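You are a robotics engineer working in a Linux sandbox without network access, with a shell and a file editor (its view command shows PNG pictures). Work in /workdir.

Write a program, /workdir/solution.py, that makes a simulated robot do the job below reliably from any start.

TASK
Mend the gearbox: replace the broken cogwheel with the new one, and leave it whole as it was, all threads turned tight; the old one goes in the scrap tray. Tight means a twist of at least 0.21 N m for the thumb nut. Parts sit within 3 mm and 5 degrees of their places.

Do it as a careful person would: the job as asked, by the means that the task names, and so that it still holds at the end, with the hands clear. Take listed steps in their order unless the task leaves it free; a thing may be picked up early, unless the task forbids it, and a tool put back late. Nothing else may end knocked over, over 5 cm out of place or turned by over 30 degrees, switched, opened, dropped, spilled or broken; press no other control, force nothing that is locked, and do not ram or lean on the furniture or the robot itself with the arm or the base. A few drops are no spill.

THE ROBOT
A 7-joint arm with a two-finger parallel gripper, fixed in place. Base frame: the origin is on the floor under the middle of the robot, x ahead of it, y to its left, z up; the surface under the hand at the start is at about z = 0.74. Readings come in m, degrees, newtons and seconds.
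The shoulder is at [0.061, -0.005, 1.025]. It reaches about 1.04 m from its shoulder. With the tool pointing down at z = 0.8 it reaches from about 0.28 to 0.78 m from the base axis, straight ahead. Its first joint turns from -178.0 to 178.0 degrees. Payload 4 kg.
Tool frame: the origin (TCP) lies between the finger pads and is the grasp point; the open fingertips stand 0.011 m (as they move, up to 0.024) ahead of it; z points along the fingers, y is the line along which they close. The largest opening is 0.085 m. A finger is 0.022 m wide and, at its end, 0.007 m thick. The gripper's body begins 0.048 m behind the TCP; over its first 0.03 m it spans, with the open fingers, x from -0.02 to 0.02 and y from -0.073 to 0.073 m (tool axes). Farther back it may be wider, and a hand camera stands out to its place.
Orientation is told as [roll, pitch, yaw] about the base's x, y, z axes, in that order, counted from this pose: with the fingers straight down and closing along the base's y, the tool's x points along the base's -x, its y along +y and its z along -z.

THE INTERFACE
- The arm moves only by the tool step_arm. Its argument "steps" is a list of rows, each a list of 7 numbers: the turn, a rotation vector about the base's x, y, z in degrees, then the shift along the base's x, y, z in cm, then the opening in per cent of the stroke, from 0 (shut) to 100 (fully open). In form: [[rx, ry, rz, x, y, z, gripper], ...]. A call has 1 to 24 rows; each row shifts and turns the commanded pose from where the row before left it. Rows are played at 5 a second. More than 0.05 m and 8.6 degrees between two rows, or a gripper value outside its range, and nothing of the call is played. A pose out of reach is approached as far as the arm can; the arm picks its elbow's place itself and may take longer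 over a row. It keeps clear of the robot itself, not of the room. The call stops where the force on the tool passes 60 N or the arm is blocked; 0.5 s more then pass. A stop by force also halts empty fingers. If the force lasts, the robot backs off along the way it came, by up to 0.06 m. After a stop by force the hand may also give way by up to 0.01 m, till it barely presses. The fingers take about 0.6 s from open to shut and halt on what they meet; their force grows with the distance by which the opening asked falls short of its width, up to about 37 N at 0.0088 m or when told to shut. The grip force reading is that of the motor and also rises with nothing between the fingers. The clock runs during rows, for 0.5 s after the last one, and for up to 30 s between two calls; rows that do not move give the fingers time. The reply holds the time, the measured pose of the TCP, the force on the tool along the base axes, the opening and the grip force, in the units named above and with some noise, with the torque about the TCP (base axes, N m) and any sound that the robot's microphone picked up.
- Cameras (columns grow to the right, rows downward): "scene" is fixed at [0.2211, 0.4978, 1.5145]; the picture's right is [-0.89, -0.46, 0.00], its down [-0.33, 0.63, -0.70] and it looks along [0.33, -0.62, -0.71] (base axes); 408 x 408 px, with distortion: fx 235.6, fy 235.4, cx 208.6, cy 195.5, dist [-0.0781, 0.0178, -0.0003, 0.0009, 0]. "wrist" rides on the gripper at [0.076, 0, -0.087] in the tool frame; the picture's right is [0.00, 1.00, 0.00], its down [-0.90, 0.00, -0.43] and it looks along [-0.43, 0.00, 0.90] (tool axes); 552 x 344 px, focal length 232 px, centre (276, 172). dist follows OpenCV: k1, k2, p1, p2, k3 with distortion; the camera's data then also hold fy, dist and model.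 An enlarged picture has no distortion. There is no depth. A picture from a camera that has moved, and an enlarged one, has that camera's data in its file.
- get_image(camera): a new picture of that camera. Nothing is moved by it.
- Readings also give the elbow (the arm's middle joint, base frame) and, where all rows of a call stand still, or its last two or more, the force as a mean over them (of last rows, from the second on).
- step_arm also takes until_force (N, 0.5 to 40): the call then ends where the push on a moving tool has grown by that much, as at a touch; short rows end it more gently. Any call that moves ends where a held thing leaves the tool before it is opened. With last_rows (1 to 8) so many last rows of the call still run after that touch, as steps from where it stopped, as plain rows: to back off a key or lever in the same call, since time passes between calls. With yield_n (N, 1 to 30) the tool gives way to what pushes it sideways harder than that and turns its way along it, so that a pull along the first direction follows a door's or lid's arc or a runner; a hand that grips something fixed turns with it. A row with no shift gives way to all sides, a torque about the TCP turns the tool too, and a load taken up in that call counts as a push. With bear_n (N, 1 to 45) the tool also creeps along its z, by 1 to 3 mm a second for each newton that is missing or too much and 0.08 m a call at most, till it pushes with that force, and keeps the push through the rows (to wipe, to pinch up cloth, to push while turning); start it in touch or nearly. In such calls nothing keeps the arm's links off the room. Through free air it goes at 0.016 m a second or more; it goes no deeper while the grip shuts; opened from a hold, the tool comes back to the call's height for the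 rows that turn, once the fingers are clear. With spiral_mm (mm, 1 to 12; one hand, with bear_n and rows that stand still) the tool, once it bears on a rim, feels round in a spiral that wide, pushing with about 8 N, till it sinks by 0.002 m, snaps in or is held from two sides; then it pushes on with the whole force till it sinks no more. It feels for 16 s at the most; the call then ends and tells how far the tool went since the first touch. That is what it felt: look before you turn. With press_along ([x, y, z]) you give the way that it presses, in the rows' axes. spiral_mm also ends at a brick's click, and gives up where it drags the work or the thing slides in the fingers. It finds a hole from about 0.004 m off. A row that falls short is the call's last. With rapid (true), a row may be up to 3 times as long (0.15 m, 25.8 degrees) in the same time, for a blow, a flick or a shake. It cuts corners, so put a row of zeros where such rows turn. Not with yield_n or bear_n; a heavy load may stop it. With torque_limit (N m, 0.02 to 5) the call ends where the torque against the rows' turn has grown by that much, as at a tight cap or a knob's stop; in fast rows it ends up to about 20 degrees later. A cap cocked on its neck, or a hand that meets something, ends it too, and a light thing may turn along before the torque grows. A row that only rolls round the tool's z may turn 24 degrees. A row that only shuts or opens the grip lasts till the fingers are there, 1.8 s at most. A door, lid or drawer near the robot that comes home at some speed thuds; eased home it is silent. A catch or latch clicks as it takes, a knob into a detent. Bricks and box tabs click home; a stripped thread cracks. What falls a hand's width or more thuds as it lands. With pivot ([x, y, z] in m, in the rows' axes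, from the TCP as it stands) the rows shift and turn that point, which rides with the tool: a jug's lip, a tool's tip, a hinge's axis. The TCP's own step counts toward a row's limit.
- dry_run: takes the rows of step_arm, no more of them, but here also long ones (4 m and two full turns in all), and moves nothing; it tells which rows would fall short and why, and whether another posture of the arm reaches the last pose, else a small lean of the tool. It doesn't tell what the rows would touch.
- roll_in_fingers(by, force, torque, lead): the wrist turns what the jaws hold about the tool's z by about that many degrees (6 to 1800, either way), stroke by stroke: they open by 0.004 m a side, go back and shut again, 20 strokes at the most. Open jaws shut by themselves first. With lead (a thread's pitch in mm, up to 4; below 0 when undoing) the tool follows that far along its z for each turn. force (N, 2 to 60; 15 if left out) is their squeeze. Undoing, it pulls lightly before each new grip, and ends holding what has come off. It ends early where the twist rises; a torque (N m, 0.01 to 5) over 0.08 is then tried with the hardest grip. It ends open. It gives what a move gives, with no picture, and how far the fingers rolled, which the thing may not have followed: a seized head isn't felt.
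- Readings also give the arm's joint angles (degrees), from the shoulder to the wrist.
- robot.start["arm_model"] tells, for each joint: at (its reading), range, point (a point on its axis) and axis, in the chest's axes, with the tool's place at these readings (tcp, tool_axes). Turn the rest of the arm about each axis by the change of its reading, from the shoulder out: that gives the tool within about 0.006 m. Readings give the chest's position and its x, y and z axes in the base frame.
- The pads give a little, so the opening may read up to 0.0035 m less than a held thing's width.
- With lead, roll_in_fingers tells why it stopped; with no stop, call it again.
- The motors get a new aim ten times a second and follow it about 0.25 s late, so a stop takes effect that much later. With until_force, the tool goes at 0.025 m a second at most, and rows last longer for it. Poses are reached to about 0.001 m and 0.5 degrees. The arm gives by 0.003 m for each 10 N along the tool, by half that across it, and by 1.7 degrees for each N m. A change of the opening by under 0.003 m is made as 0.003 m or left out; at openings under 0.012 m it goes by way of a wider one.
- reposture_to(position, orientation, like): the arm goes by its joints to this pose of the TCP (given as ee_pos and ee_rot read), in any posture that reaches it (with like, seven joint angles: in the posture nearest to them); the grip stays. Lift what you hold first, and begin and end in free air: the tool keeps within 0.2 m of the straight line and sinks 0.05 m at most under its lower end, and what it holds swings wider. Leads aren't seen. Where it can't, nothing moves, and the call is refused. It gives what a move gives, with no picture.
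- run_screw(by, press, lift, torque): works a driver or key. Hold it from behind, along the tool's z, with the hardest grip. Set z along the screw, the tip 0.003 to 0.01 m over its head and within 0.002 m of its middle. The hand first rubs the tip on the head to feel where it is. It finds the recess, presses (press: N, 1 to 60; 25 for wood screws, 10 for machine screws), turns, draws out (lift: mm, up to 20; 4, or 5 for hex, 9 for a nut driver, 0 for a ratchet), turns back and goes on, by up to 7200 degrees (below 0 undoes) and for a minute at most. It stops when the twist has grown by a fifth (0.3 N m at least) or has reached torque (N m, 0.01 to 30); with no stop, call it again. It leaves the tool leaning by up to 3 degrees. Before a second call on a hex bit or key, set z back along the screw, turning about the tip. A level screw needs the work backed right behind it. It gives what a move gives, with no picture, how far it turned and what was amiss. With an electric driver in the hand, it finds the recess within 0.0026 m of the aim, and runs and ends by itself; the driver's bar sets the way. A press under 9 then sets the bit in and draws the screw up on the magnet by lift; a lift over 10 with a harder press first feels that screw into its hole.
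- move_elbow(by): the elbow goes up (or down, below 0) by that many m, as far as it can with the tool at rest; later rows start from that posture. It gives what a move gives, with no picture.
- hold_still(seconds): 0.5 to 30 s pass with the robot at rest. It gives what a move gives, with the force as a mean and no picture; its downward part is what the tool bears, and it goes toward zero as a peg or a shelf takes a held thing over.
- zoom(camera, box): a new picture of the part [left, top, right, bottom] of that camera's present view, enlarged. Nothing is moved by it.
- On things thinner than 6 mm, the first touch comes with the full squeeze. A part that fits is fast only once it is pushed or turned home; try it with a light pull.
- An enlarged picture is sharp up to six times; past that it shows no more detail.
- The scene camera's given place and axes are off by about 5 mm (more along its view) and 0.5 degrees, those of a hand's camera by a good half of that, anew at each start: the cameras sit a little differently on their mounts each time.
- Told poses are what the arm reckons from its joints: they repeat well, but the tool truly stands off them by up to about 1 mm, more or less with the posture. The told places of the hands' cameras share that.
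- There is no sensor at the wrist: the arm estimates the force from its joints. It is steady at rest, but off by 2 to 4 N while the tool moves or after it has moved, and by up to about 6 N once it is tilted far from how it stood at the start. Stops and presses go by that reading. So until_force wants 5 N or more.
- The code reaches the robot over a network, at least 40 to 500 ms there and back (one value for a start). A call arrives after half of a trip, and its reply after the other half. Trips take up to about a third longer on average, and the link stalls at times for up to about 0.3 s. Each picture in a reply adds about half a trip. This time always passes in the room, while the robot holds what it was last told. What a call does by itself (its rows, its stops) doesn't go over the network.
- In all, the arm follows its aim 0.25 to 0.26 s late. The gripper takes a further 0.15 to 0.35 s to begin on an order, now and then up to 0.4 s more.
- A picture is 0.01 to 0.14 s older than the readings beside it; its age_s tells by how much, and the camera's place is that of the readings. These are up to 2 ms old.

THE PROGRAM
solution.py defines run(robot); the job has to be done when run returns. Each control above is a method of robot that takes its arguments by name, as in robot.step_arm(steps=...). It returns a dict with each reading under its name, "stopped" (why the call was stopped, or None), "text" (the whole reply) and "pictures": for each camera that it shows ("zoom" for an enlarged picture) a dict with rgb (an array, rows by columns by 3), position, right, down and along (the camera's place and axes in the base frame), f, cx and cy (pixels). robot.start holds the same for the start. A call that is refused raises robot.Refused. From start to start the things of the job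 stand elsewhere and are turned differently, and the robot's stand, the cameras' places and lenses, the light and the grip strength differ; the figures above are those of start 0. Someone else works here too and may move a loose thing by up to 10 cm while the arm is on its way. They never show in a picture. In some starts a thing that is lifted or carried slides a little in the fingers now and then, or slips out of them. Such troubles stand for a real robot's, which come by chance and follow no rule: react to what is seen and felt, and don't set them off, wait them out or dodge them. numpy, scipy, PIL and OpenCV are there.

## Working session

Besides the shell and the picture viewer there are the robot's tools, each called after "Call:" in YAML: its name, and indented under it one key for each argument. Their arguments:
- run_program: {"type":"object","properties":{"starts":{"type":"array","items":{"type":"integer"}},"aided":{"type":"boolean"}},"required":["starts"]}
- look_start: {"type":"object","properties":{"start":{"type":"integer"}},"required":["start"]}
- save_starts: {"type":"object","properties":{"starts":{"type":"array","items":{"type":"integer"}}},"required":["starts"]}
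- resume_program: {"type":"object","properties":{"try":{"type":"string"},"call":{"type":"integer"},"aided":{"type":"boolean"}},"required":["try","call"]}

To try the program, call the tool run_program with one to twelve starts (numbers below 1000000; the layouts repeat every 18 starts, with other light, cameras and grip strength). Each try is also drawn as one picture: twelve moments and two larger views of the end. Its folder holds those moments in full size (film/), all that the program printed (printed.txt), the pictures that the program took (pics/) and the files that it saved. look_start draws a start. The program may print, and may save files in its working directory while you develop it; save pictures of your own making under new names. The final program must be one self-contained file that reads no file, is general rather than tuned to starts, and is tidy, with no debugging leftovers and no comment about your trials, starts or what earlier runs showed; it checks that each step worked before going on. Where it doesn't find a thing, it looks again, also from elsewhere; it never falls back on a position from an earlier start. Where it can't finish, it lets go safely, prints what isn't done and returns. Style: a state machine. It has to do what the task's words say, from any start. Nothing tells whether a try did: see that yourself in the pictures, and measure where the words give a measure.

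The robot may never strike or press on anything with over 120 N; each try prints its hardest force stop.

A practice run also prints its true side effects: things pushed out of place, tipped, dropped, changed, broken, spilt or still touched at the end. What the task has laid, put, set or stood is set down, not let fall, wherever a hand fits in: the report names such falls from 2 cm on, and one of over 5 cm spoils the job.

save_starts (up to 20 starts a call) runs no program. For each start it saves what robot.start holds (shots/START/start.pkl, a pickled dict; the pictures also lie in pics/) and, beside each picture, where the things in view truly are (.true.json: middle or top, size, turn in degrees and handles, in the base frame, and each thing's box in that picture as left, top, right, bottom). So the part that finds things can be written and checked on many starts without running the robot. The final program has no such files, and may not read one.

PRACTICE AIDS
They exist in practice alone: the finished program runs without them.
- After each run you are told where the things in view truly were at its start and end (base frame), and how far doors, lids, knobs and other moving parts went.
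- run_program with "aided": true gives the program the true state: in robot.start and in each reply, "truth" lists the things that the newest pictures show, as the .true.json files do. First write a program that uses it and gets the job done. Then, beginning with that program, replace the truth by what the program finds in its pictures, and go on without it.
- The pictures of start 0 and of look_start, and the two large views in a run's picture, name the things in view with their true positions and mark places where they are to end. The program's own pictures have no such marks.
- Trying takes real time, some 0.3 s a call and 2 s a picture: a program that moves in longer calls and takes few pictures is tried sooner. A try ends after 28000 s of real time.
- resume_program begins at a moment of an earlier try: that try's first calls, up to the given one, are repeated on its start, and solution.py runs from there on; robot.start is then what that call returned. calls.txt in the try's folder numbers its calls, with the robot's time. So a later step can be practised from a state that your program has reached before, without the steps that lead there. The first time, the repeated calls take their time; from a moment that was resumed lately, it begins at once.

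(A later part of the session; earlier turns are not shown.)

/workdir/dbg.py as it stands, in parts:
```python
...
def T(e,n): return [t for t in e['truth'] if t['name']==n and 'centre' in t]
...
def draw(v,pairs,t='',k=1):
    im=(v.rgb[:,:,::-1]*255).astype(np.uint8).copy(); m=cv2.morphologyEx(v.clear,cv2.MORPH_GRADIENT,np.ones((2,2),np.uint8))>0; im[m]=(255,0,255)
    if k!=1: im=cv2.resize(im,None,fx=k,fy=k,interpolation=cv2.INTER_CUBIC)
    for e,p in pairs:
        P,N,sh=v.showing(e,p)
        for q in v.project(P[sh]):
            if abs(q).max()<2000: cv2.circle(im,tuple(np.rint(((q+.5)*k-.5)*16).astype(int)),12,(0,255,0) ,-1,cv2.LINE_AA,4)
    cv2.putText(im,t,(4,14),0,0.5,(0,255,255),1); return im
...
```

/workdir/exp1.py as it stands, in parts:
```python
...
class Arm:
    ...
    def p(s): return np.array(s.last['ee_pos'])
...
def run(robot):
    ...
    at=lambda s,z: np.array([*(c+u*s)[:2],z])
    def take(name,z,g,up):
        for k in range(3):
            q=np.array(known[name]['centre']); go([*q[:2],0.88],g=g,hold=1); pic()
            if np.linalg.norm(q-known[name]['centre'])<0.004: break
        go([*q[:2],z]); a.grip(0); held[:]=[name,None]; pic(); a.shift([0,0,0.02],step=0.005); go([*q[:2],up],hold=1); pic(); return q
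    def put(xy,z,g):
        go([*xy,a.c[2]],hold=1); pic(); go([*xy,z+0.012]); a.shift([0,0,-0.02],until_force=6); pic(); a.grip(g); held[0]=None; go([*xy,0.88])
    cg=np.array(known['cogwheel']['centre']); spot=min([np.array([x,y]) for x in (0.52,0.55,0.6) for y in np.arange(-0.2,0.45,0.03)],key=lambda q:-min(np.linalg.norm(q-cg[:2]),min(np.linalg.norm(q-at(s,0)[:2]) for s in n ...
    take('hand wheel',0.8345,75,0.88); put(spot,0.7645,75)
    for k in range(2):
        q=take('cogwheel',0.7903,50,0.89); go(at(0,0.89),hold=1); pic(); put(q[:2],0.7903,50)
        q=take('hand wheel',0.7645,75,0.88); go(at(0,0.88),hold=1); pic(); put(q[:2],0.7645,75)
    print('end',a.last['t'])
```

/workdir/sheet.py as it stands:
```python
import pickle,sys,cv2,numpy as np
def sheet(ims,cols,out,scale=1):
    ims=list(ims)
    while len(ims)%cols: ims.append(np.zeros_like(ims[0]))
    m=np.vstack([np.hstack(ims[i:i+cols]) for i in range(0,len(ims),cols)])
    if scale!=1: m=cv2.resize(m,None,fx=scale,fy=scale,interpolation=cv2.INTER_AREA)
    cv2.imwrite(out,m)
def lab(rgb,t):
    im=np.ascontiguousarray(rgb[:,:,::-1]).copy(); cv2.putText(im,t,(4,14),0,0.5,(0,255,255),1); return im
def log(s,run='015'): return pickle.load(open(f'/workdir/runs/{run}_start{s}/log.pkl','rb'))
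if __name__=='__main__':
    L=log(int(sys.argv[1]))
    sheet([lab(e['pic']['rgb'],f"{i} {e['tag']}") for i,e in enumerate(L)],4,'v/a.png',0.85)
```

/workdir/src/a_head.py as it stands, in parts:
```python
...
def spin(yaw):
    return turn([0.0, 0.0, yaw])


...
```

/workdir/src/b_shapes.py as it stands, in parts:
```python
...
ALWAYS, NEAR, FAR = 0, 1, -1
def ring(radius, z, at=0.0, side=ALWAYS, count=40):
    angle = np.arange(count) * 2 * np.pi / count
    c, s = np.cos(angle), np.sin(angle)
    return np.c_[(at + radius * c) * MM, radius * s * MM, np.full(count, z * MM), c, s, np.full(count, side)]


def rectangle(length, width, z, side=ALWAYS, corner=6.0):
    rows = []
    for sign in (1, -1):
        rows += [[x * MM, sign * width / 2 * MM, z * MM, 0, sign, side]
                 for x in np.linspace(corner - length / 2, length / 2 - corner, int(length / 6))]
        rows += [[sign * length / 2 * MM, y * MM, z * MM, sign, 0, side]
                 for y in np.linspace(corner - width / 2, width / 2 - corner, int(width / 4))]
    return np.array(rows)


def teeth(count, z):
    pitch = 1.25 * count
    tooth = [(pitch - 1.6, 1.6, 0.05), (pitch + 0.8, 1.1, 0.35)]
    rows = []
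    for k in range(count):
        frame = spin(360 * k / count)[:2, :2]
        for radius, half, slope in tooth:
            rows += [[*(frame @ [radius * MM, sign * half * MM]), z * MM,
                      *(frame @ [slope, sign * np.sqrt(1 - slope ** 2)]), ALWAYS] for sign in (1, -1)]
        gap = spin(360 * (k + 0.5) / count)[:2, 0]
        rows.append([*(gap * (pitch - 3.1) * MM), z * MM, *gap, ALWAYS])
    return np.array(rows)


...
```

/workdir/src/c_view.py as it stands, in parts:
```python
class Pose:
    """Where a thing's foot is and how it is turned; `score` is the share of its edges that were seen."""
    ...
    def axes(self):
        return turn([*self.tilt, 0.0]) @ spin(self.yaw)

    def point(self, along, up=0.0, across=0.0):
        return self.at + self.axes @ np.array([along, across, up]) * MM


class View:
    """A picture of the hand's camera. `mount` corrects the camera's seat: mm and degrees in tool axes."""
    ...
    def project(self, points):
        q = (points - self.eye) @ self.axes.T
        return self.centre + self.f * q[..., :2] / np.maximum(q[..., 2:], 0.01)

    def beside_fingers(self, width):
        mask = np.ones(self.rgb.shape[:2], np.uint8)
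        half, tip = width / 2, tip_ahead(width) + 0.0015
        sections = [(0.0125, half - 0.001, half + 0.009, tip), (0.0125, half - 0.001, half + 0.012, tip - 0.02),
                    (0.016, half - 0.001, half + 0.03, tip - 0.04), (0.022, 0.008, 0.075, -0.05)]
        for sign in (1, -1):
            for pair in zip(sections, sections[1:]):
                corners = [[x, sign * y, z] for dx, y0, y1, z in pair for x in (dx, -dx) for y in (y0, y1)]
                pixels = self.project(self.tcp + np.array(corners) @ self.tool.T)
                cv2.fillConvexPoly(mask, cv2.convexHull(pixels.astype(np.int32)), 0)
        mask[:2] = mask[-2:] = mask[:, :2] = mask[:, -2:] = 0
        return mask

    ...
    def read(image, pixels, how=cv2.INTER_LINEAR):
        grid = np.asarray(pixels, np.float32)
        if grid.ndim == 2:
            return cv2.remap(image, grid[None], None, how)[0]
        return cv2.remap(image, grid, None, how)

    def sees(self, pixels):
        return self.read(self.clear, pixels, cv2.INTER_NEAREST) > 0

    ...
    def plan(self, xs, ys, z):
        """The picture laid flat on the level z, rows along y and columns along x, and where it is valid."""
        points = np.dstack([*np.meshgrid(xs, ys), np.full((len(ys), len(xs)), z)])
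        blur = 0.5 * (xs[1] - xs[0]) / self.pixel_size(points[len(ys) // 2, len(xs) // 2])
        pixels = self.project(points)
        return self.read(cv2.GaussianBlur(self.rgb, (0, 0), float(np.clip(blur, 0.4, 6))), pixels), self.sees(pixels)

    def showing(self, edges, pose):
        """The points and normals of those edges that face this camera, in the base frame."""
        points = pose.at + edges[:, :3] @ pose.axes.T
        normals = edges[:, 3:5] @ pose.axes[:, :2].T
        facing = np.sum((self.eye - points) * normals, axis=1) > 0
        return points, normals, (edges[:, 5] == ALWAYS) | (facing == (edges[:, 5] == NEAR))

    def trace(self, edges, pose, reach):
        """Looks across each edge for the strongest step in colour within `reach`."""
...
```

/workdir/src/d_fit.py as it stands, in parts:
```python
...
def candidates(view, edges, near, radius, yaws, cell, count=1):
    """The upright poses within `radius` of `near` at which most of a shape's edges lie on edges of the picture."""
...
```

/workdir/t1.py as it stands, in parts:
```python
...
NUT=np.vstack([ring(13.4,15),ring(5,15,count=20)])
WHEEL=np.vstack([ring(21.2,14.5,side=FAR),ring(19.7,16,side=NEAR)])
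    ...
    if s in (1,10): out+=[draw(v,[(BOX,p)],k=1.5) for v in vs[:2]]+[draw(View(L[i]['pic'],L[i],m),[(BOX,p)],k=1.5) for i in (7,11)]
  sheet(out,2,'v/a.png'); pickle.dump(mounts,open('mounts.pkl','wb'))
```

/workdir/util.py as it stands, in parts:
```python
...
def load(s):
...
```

View /workdir/v/a.png

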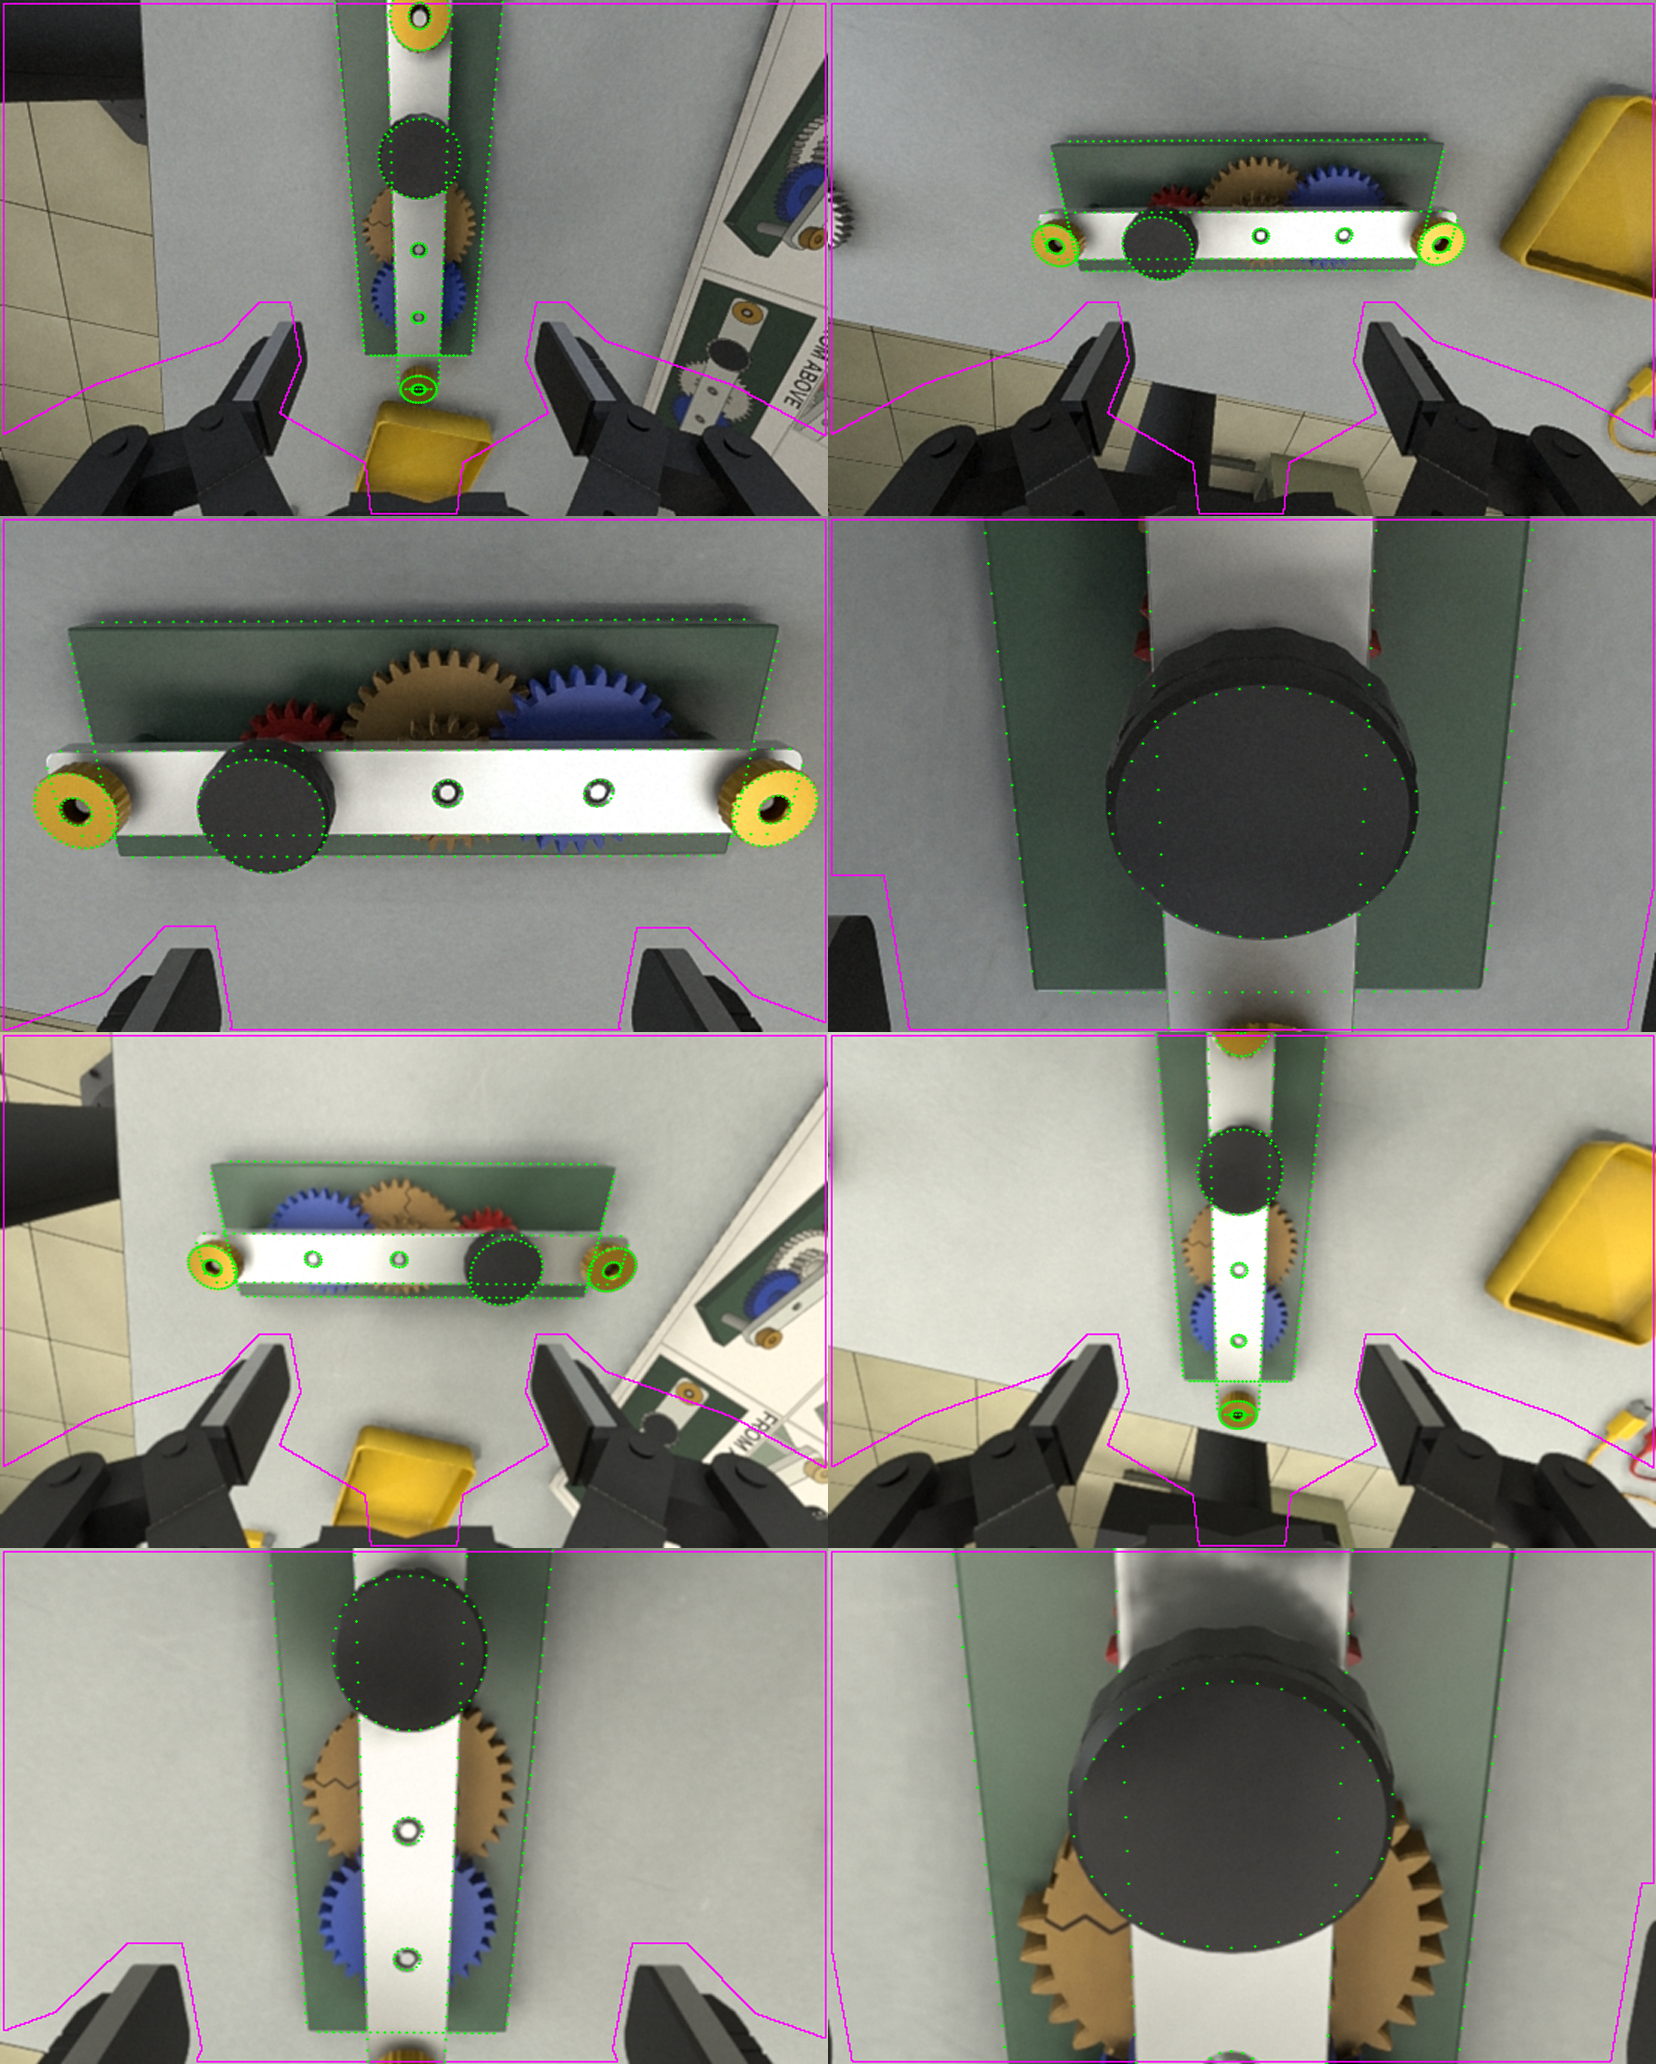

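```bash
cd /workdir && cat >> dbg.py <<'E'
def resid(v,e,p,reach=1.2):
    t=v.trace(e,p,reach*MM)
    if t is None: return np.zeros((0,3))
    i,f,a,w,sz=t; P,N,_=v.showing(e,p); q=v.project(P[i]); g=np.sum((v.project(P[i]+N[i]*MM)-q)*a,1)
    near=np.sum((v.eye-P[i])*N[i],1)>0
    return np.c_[np.sum((f-q)*a,1)/g,w,near]
def rep(name,rs):
    r=np.vstack(rs); s=name
    for k in (0,1):
        q=r[(r[:,2]==k)]
        if len(q): g=q[q[:,1]>0.5]; s+=f"  {'near' if k else 'far'}: n={len(q)} seen={len(g)/len(q):.2f} "+(str(np.percentile(g[:,0],[20,50,80]).round(2)) if len(g) else '')
    print(s)
E
cat > t2.py <<'E'
from t1 import *
M=pickle.load(open('mounts.pkl','rb'))
G={}
def add(n,r): G.setdefault(n,[]).append(r)
def ends(e): return e[abs(e[:,3])>0.5]
def sides(e): return e[abs(e[:,4])>0.5]
prof=[]
for s,(m,at,yaw) in M.items():
    L=log(s); p=Pose(at,yaw); V=lambda i: View(L[i]['pic'],L[i],m)
    for i in (4,5,6,7,8,9,10,11,15,16,17):
        v=V(i); k='z' if L[i]['tag'].endswith('z') else 'w'
        for n,e in (('ptop',rectangle(276,100,18)),('pbot',rectangle(276,100,0,NEAR)),('bar',rectangle(260,32,66))):
            add(n+' side '+k,resid(v,sides(e),p,1.5)); add(n+' end '+k,resid(v,ends(e),p,1.5))
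    o=[]
    for i,n,e,u,z in ((11,'wheel',WHEEL,-52.2,70),(16,'nut',NUT,-115,66),(17,'hole',ring(9.6,10),-52.2,56),(7,'p1',ring(5,10),8.4,56),(7,'p2',ring(5,10),61.2,56),(7,'n1',NUT,-115,66),(7,'n2',NUT,115,66)):
        v=V(i); q=fit([v],e,Pose(p.point(u,z)),[5,5,0,0,0,0]); o.append(f"{n} {np.round(spin(yaw).T@(q.at-p.point(u,z))*1000,1)[:2]} {q.score:.2f}")
        for j in range(0,len(e),40): add(f'{n}{j}',resid(v,e[j:j+40],q,0.8))
    print(s,*o)
    v=V(19); c=T(L[19],'cogwheel')[0]; COG=np.vstack([teeth(32,10),ring(10.6,37),ring(4.6,37)])
    q=candidates(v,COG,np.array([*c['centre'][:2],TABLE]),0.01,np.arange(6)*360/32/6,0.0006)[0]; q1=fit([v],COG,q,[3,3,0,0,0,3],reaches=(1,.8,.6))
    print('   cog',np.round((q1.at[:2]-c['centre'][:2])*1000,1),np.round((q1.at-q.at)*1000,1),round(q.score,2),round(q1.score,2),round((q1.yaw-c['yaw'])%11.25,1))
    tt=teeth(32,10)
    for j,n in ((0,'fl0'),(1,'fl1'),(2,'fl2'),(3,'fl3'),(4,'root')): add(n,resid(v,tt[j::5],q1,0.8))
    add('hub',resid(v,ring(10.6,37),q1,0.8)); add('bore',resid(v,ring(4.6,37),q1,0.8))
    for z in (7,8,9,10,11,12):
        print(z,round(fit([v],teeth(32,z),q1,[3,3,0,0,0,3],reaches=(1,.8,.6)).score,2),np.round(v.tool.T@(fit([v],teeth(32,z),q1,[3,3,0,0,0,3],reaches=(1,.8,.6)).at-fit([v],COG[160:],q1,[3,3,0,0,0,0],reaches=(1,.8,.6)).at)*1000,1)[:2],end=' ')
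    print()
for n in G: rep(n,G[n])
E
python3 t2.py
```

```text
1 wheel [ 0.2 -0.2] 0.72 nut [-0.4 -0.2] 0.97 hole [-0.1 -0. ] 0.83 p1 [-0.1 -0.1] 0.75 p2 [-0.2  0.3] 0.71 n1 [-0.3  0.1] 0.95 n2 [-0.   0.2] 0.97
   cog [ 0.5 -0.5] [-0.1  0.1  0. ] 0.88 0.97 5.6
7 0.58 [-0.7  0.1] 8 0.74 [-0.4  0.1] 9 0.96 [-0.1 -0. ] 10 0.98 [ 0.2 -0.1] 11 0.99 [ 0.6 -0.1] 12 0.99 [ 1.  -0.1] 
3 wheel [ 0.5 -0.2] 0.56 nut [0.4 0.2] 0.91 hole [0.1 0.2] 0.83 p1 [-0.3 -0.1] 0.82 p2 [-0.   0.1] 0.73 n1 [-0.4  0. ] 0.92 n2 [0.2 0.2] 0.92
   cog [-1.   0.3] [ 0.2 -0.3  0. ] 0.87 0.83 5.4
7 0.48 [ 0.  -0.3] 8 0.52 [ 0.2 -0.2] 9 0.81 [-0.3  0.1] 10 0.84 [ 0.1 -0. ] 11 0.85 [ 0.5 -0.1] 12 0.83 [ 0.8 -0.2] 
5 wheel [-0.  -0.7] 0.59 nut [-0.2 -0.5] 0.90 hole [ 0.  -0.3] 0.83 p1 [0.4 0. ] 0.62 p2 [0.  0.3] 0.62 n1 [-0.2  0.1] 0.97 n2 [0. 0.] 1.00
   cog [0.4 0.5] [-0.2  0.5  0. ] 0.92 0.94 4.9
7 0.53 [-0.2  0.2] 8 0.79 [-0.4  0.1] 9 0.98 [-0.2 -0. ] 10 0.99 [ 0.2 -0. ] 11 0.99 [ 0.5 -0. ] 12 0.99 [0.9 0. ] 
7 wheel [ 0.2 -0.4] 0.59 nut [0.2 0.3] 0.99 hole [0.1 0.1] 0.86 p1 [-0.1 -0.2] 0.72 p2 [ 0.2 -0.1] 0.80 n1 [0. 0.] 0.00 n2 [0. 0.] 0.00
   cog [-0.3 -0.2] [-0.3 -0.2  0. ] 0.89 0.91 5.8
7 0.54 [-0.2 -0.2] 8 0.71 [-0.3 -0.1] 9 0.89 [-0.2  0.3] 10 0.94 [0.2 0.3] 11 0.94 [0.5 0.2] 12 0.94 [0.9 0.2] 
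10 wheel [ 0.8 -0.4] 0.66 nut [ 0.6 -0.5] 0.97 hole [ 0.6 -0.1] 0.83 p1 [ 0.2 -0.1] 0.88 p2 [ 0.2 -0.2] 0.80 n1 [0. 0.] 0.00 n2 [0. 0.] 0.00
   cog [-1.4  1.3] [-0.2  0.1  0. ] 0.93 0.85 6.0
7 0.52 [-0.5 -0.3] 8 0.62 [-0.4 -0.3] 9 0.72 [-0.1 -0.1] 10 0.93 [0.1 0.2] 11 0.93 [0.5 0.3] 12 0.94 [0.9 0.3] 
14 wheel [ 0.4 -0.4] 0.64 nut [-0.1 -0.2] 0.81 hole [ 0.1 -0.1] 0.82 p1 [ 0.3 -0. ] 0.65 p2 [-0.4  0. ] 0.60 n1 [-0.5  0.1] 0.88 n2 [-0.1  0.2] 1.00
   cog [-0.4  0.6] [0.2 0.  0. ] 0.95 0.99 5.9
7 0.53 [-0.2  0.3] 8 0.95 [-0.6  0.1] 9 0.98 [-0.2  0.1] 10 0.99 [0.1 0.1] 11 0.99 [0.5 0.1] 12 0.98 [0.8 0.1] 
15 wheel [0.3 0.3] 0.76 nut [-0.4 -0.1] 0.98 hole [-0.1 -0.1] 0.82 p1 [ 0.3 -0.1] 0.70 p2 [-0.3  0.5] 0.93 n1 [0. 0.] 0.00 n2 [0. 0.] 0.00
   cog [-0.2  0.4] [-0.2 -0.2  0. ] 0.93 0.94 5.3
7 0.74 [-0.8  0.1] 8 0.88 [-0.5  0.1] 9 0.99 [-0.1  0.1] 10 0.98 [0.2 0.1] 11 1.0 [0.6 0. ] 12 1.0 [0.9 0. ] 
16 wheel [ 0.3 -0. ] 0.56 nut [0.  0.4] 0.81 hole [-0.1  0.2] 0.83 p1 [-0.4 -0. ] 0.75 p2 [-0.2 -0. ] 0.73 n1 [-0.3 -0. ] 0.98 n2 [0.3 0. ] 0.82
   cog [-1.   0.3] [ 0.2 -0.3  0. ] 0.81 0.75 5.9
7 0.48 [-0.1 -0.5] 8 0.52 [ 0.1 -0.6] 9 0.62 [-0.3 -0.2] 10 0.77 [-0.1 -0.1] 11 0.78 [ 0.3 -0.1] 12 0.78 [ 0.7 -0.1] 
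ptop side w  far: n=2607 seen=0.97 [-0.34 -0.03  0.27]  near: n=506 seen=0.81 [-0.79  0.52  0.96]
ptop end w  far: n=1367 seen=0.70 [-0.83 -0.4   0.08]  near: n=100 seen=0.89 [-1.07 -0.91 -0.21]
pbot side w  near: n=506 seen=0.78 [-1.   -0.53 -0.14]
pbot end w  near: n=100 seen=0.93 [-0.85 -0.74 -0.25]
bar side w  far: n=2585 seen=0.80 [-0.19  0.03  0.34]  near: n=473 seen=0.89 [-0.14  0.07  0.37]
bar end w  far: n=400 seen=0.30 [-0.97 -0.12  0.47]  near: n=40 seen=0.97 [-0.66 -0.33  0.07]
ptop side z  far: n=1982 seen=0.96 [-0.36 -0.14  0.02]  near: n=506 seen=1.00 [-0.    0.24  0.48]
ptop end z  far: n=1075 seen=0.69 [-0.81 -0.46 -0.15]
pbot side z  near: n=506 seen=0.80 [-0.86 -0.37 -0.23]
pbot end z
bar side z  far: n=1822 seen=0.77 [-0.24 -0.06  0.11]  near: n=473 seen=0.93 [-0.28 -0.13  0.09]
bar end z  far: n=208 seen=0.41 [-0.83 -0.28  0.07]  near: n=32 seen=1.00 [-0.57 -0.44 -0.06]
wheel0  far: n=186 seen=0.95 [-0.06  0.13  0.52]
wheel40  near: n=135 seen=0.80 [0.02 0.22 0.54]
nut0  far: n=181 seen=0.99 [0.03 0.12 0.33]  near: n=139 seen=0.88 [0.19 0.24 0.31]
nut40  far: n=85 seen=0.94 [0.08 0.12 0.16]  near: n=75 seen=1.00 [-0.09  0.17  0.23]
hole0  far: n=170 seen=0.69 [0.03 0.05 0.07]  near: n=150 seen=1.00 [0.01 0.02 0.05]
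p10  far: n=165 seen=0.95 [-0.07  0.16  0.42]  near: n=155 seen=0.98 [-0.01  0.14  0.42]
p20  far: n=169 seen=0.88 [-0.06  0.22  0.53]  near: n=151 seen=1.00 [-0.02  0.06  0.18]
n10  far: n=105 seen=0.99 [0.01 0.1  0.21]  near: n=94 seen=0.98 [-0.07  0.1   0.24]
n140  far: n=52 seen=0.96 [-0.09 -0.01  0.08]  near: n=48 seen=0.98 [-0.16 -0.02  0.15]
n20  far: n=99 seen=1.00 [0.01 0.14 0.24]  near: n=95 seen=0.97 [-0.02  0.12  0.23]
n240  far: n=52 seen=0.92 [-0.05  0.06  0.21]  near: n=48 seen=1.00 [-0.08  0.    0.11]
fl0  far: n=133 seen=1.00 [0.14 0.21 0.29]  near: n=123 seen=0.87 [0.07 0.15 0.27]
fl1  far: n=131 seen=1.00 [0.09 0.19 0.3 ]  near: n=125 seen=0.93 [0.1  0.18 0.35]
fl2  far: n=143 seen=1.00 [-0.03  0.06  0.22]  near: n=113 seen=0.85 [-0.    0.07  0.21]
fl3  far: n=144 seen=1.00 [-0.06  0.02  0.17]  near: n=112 seen=0.96 [-0.    0.07  0.3 ]
root  far: n=171 seen=1.00 [-0.01  0.06  0.16]  near: n=85 seen=1.00 [0.09 0.15 0.24]
hub  far: n=173 seen=0.95 [-0.14  0.05  0.2 ]  near: n=147 seen=0.97 [-0.11  0.04  0.19]
bore  far: n=167 seen=0.95 [-0.57  0.26  0.39]  near: n=153 seen=1.00 [-0.27 -0.15 -0.02]
```

```bash
cd /workdir && sed -i 's/tooth = \[(pitch - 1.6, 1.6, 0.05), (pitch + 0.8, 1.1, 0.35)\]/tooth = [(pitch - 1.6, 1.78, 0.05), (pitch + 0.8, 1.15, 0.35)]/; s/(pitch - 3.1)/(pitch - 3.03)/' src/b_shapes.py && python3 - <<'E'
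import re
s=open('/workdir/src/c_view.py').read()
a=s.index('        sections = ['); b=s.index('        for sign in (1, -1):\n            for pair')
s=s[:a]+'''        sections = [(0.012, half, half + 0.009, tip), (0.012, half, half + 0.011, tip - 0.02),
                    (0.013, half, half + 0.022, tip - 0.038), (0.021, 0.012, 0.07, -0.052)]
'''+s[b:]
s=s.replace("        mask[:2] = mask[-2:]","""        body = [[x, y, -0.048] for x in (-0.03, 0.025) for y in (-0.04, 0.04)]
        cv2.fillConvexPoly(mask, cv2.convexHull(self.project(self.tcp + body @ self.tool.T).astype(np.int32)), 0)
        mask[:2] = mask[-2:]""")
open('/workdir/src/c_view.py','w').write(s)
E
cat > t3.py <<'E'
from dbg import *
PLATE=np.vstack([rectangle(275.2,99.8,18,FAR),rectangle(274.6,99.2,0,NEAR)])
BAR=np.vstack([rectangle(259.5,31.9,10),ring(9.65,10,-52.2),*(ring(5.15,10,u,count=20) for u in (-115,8.4,61.2,115))])
NUT=np.vstack([ring(13.55,15),ring(5.1,15,count=20)])
WHEEL=np.vstack([ring(21.35,14.5,side=FAR),ring(19.9,16,side=NEAR)])
def hub(z): return np.vstack([ring(10.65,z),ring(4.5,z,side=NEAR,count=24),ring(4.9,z,side=FAR,count=24)])
COG=np.vstack([teeth(32,9.5),hub(37)]); OUT=np.vstack([teeth(28,9.5),hub(25)])
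if __name__=='__main__':
  M=pickle.load(open('mounts.pkl','rb')); out=[]
  for s,(m,at,yaw) in M.items():
    L=log(s); o=[]
    for i,e,dz,per in ((12,WHEEL,0.0245,0),(20,COG,0.0503,11.25)):
        v=View(L[i]['pic'],L[i],m); near=v.tcp-[0,0,dz]
        q=candidates(v,e,near,0.008,np.arange(6)*per/6 if per else [0],0.0006)[0]
        for fr in ([4,4,0,0,0,3],[4,4,4,0,0,3],[4,4,4,4,4,3]):
            r=fit([v],e,q,fr,reaches=(1.2,.8,.6)); o.append(f"{np.round(v.tool.T@(r.at-near)*1000,1)} {np.round((v.tool.T@[*r.tilt,0])[:2],1) if fr[3] else ''} {r.score:.2f}")
        if s in (1,5,10,16): out.append(draw(v,[(e,r)],f'{s}'))
    print(s,*o[:3]); print('  ',*o[3:])
  sheet(out,4,'v/a.png')
E
python3 t3.py; ls runs/006_start0/pics/*.png runs/009_start0/pics/*.png runs/011_start0/pics/*.png | xargs -n1 basename | tr '\n' ' '
```

```text
1 [1. 0. 0.]  0.94 [ 1.3 -0.  -0.4]  0.94 [ 1.3 -0.  -0.4] [0. 0.] 0.94
   [ 0.5 -0.   0. ]  0.98 [ 0.4 -0.   0.2]  0.98 [ 0.2 -0.1  0.2] [ 0.2 -0.4] 0.98
3 [-1.9 -0.4  0. ]  0.73 [-0.8 -0.2 -1.1]  0.78 [-1.6 -0.3 -0.4] [ 0.3 -0.6] 0.78
   [ 8.6 -0.2  0. ]  0.82 [ 9.2 -0.3 -0.9]  0.84 [ 9.2 -0.3 -0.9] [ 0.2 -0. ] 0.84
5 [ 1.2 -0.1  0. ]  0.72 [ 1.4 -0.  -0.2]  0.72 [ 1.5 -0.1 -0.3] [0.1 0. ] 0.72
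   [-0.5  0.  -0. ]  0.88 [-0.6  0.   0.2]  0.89 [-0.8  0.1  0.3] [-0.2 -0.2] 0.91
7 [0.1 0.2 0. ]  0.85 [-0.1  0.2  0.2]  0.85 [-0.   0.2  0.1] [0.2 0.1] 0.85
   [-0.5 -0.   0. ]  0.89 [-0.1 -0.  -0.7]  0.90 [-0.2 -0.  -0.6] [ 0.1 -0.3] 0.90
10 [ 1.5 -0.  -0. ]  0.83 [ 1.2 -0.1  0.5]  0.85 [ 1.4 -0.   0.2] [-0.1  0.3] 0.84
   [-0.1 -0.3  0. ]  0.89 [ 0.4 -0.3 -0.9]  0.92 [ 0.3 -0.3 -0.8] [ 0.1 -0.2] 0.92
14 [ 0.6  0.2 -0. ]  0.94 [ 0.6  0.2 -0. ]  0.94 [0.6 0.2 0. ] [-0.1 -0.1] 0.94
   [-1.2  0.3 -0. ]  0.94 [-1.1  0.3 -0.2]  0.94 [-1.2  0.3 -0.2] [-0.  -0.4] 0.95
15 [-1.2  0.  -0. ]  0.75 [-0.8  0.1 -0.5]  0.75 [-0.8  0.1 -0.5] [-0. -0.] 0.75
   [-2.  -0.1  0. ]  0.91 [-1.7 -0.1 -0.5]  0.93 [-1.7 -0.1 -0.5] [0. 0.] 0.93
16 [ 2.1  0.1 -0. ]  0.92 [ 2.6  0.1 -0.9]  0.94 [ 2.3  0.3 -0.6] [-0.7 -0.3] 0.95
   [0.4 0.1 0. ]  0.81 [ 0.8  0.  -0.5]  0.79 [ 0.6 -0.  -0.4] [ 0.3 -0.3] 0.81
025_wrist.png 028_wrist.png 029_zoom.png 031_wrist.png 032_zoom.png 202_zoom.png 206_wrist.png 210_wrist.png 214_wrist.png 217_wrist.png 226_wrist.png 230_wrist.png 234_wrist.png 238_wrist.png 245_wrist.png 247_wrist.png 250_wrist.png 259_wrist.png 261_wrist.png 263_wrist.png 282_wrist.png 284_wrist.png 290_wrist.png 292_wrist.png 294_wrist.png 296_wrist.png 298_wrist.png 300_wrist.png 311_wrist.png 321_wrist.png 325_wrist.png 
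```

View /workdir/v/a.png

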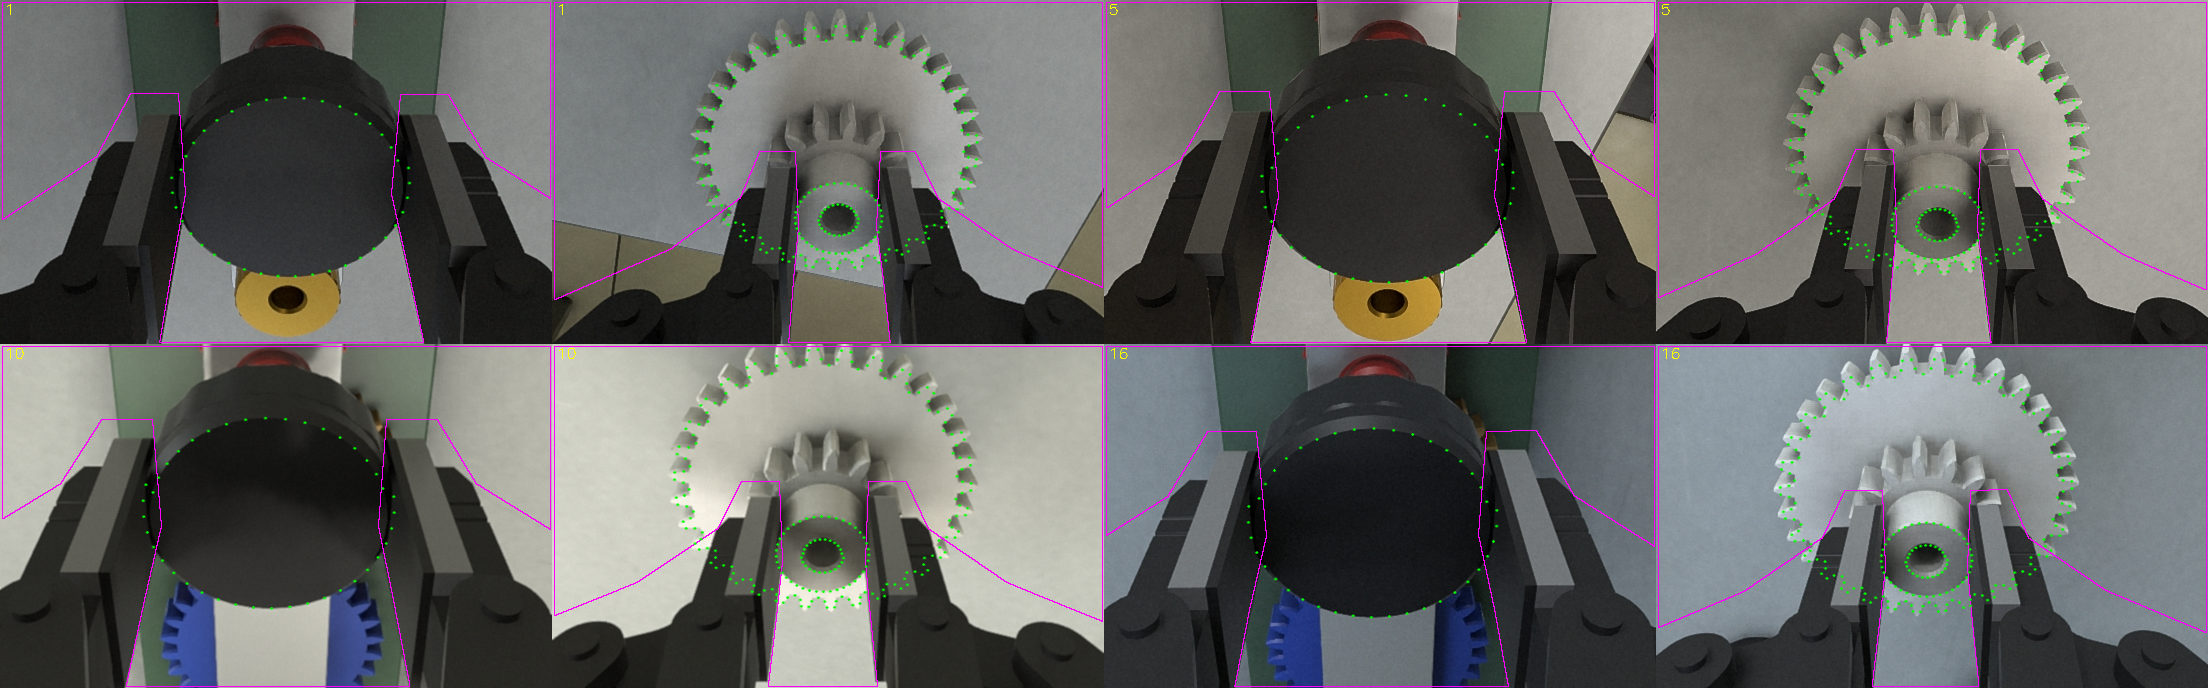

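```bash
cd /workdir && cat > t4.py <<'E'
from t3 import *
M=pickle.load(open('mounts.pkl','rb')); S={}
def col(v,P,white):
    px=v.project(P); ok=v.sees(px)
    if ok.sum()<4: return None
    c=np.median(v.read(v.smooth,px[ok]),0); l=np.log((c+.02)/(white+.02)); return [l[0]-l[1],l[2]-l[1],c.mean()]
for s,(m,at,yaw) in M.items():
    L=log(s); p=Pose(at,yaw); V=[View(e['pic'],e,m) for e in L]
    px=[]
    for v in V[:4]:
        im,ok=v.plan(np.arange(.48,.75,.01),np.arange(-.3,.5,.01),TABLE); px.append(im[ok])
    white=np.median(np.vstack(px),0); print(s,white.round(2),end=' ')
    cg=np.array([*T(L[19],'cogwheel')[0]['centre'][:2],TABLE]); tr=np.array([*T(L[22],'scrap tray')[0]['centre'][:2],TABLE])
    R=lambda r,z,u=0: ring(r,z,u)[:,:3]@p.axes.T
    side=lambda e: e[np.abs((e@p.axes)[:,1])>0.022]
    for i,v in enumerate(V):
        if L[i]['tag'] in('cogheld','wheelheld'): continue
        F={'nut':at+R(9,81,-115),'nut2':at+R(9,81,115),'old':at+side(R(32,27.5,8.4)),'blue':at+side(R(28,39.5,61.2)),'cog':cg+R(29,9.5),'tray':tr+R(48,4),
           'plate':at+np.array([[u,w,18] for u in (-130,-120,-110,-100,110,120,130) for w in (-42,42)])@p.axes.T*MM,'table':cg+R(65,0)}
        if i<12: F['wheel']=at+R(12,86,-52.2)
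        for n,P in F.items():
            if np.linalg.norm(P.mean(0)[:2]-v.tcp[:2])>(0.25 if i<4 else 0.13): continue
            c=col(v,P,white)
            if c: S.setdefault(n,[]).append(c)
print()
for n,c in S.items(): print(n,len(c),*[np.percentile(np.array(c)[:,k],[0,5,50,95,100]).round(2) for k in range(3)])
E
python3 t4.py
```

```text
1 [0.58 0.59 0.58] 3 [0.52 0.55 0.56] 5 [0.64 0.64 0.6 ] 7 [0.54 0.55 0.55] 10 [0.7  0.69 0.64] 14 [0.6  0.58 0.57] 15 [0.54 0.54 0.51] 16 [0.43 0.46 0.49] 
cog 37 [-0.01 -0.01  0.01  0.02  0.02] [-0.03 -0.02 -0.    0.02  0.02] [0.63 0.65 0.71 0.87 0.94]
table 39 [-0.03 -0.03 -0.01 -0.    0.  ] [-0.03 -0.01  0.    0.03  0.03] [0.48 0.52 0.59 0.73 0.8 ]
nut 70 [-0.    0.07  0.25  0.29  0.29] [-1.15 -1.13 -1.02 -0.62 -0.25] [0.21 0.27 0.41 0.75 0.81]
old 88 [0.03 0.06 0.2  0.24 0.25] [-0.47 -0.44 -0.36 -0.08 -0.07] [0.22 0.27 0.36 0.64 0.67]
plate 92 [-0.27 -0.24 -0.18 -0.09  0.  ] [-0.21 -0.17 -0.13 -0.06 -0.04] [0.19 0.25 0.31 0.41 0.54]
wheel 75 [-0.04 -0.03 -0.    0.03  0.03] [-0.01 -0.    0.02  0.04  0.06] [0.12 0.16 0.21 0.26 0.31]
nut2 48 [-0.02  0.04  0.23  0.29  0.3 ] [-1.25 -1.23 -0.97 -0.54 -0.01] [0.19 0.21 0.46 0.8  0.97]
blue 70 [-0.36 -0.3  -0.16 -0.04 -0.02] [0.19 0.22 0.54 0.69 0.75] [0.2  0.24 0.36 0.62 0.68]
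tray 21 [0.16 0.17 0.19 0.23 0.25] [-1.22 -1.17 -0.97 -0.73 -0.67] [0.26 0.26 0.42 0.52 0.58]
```

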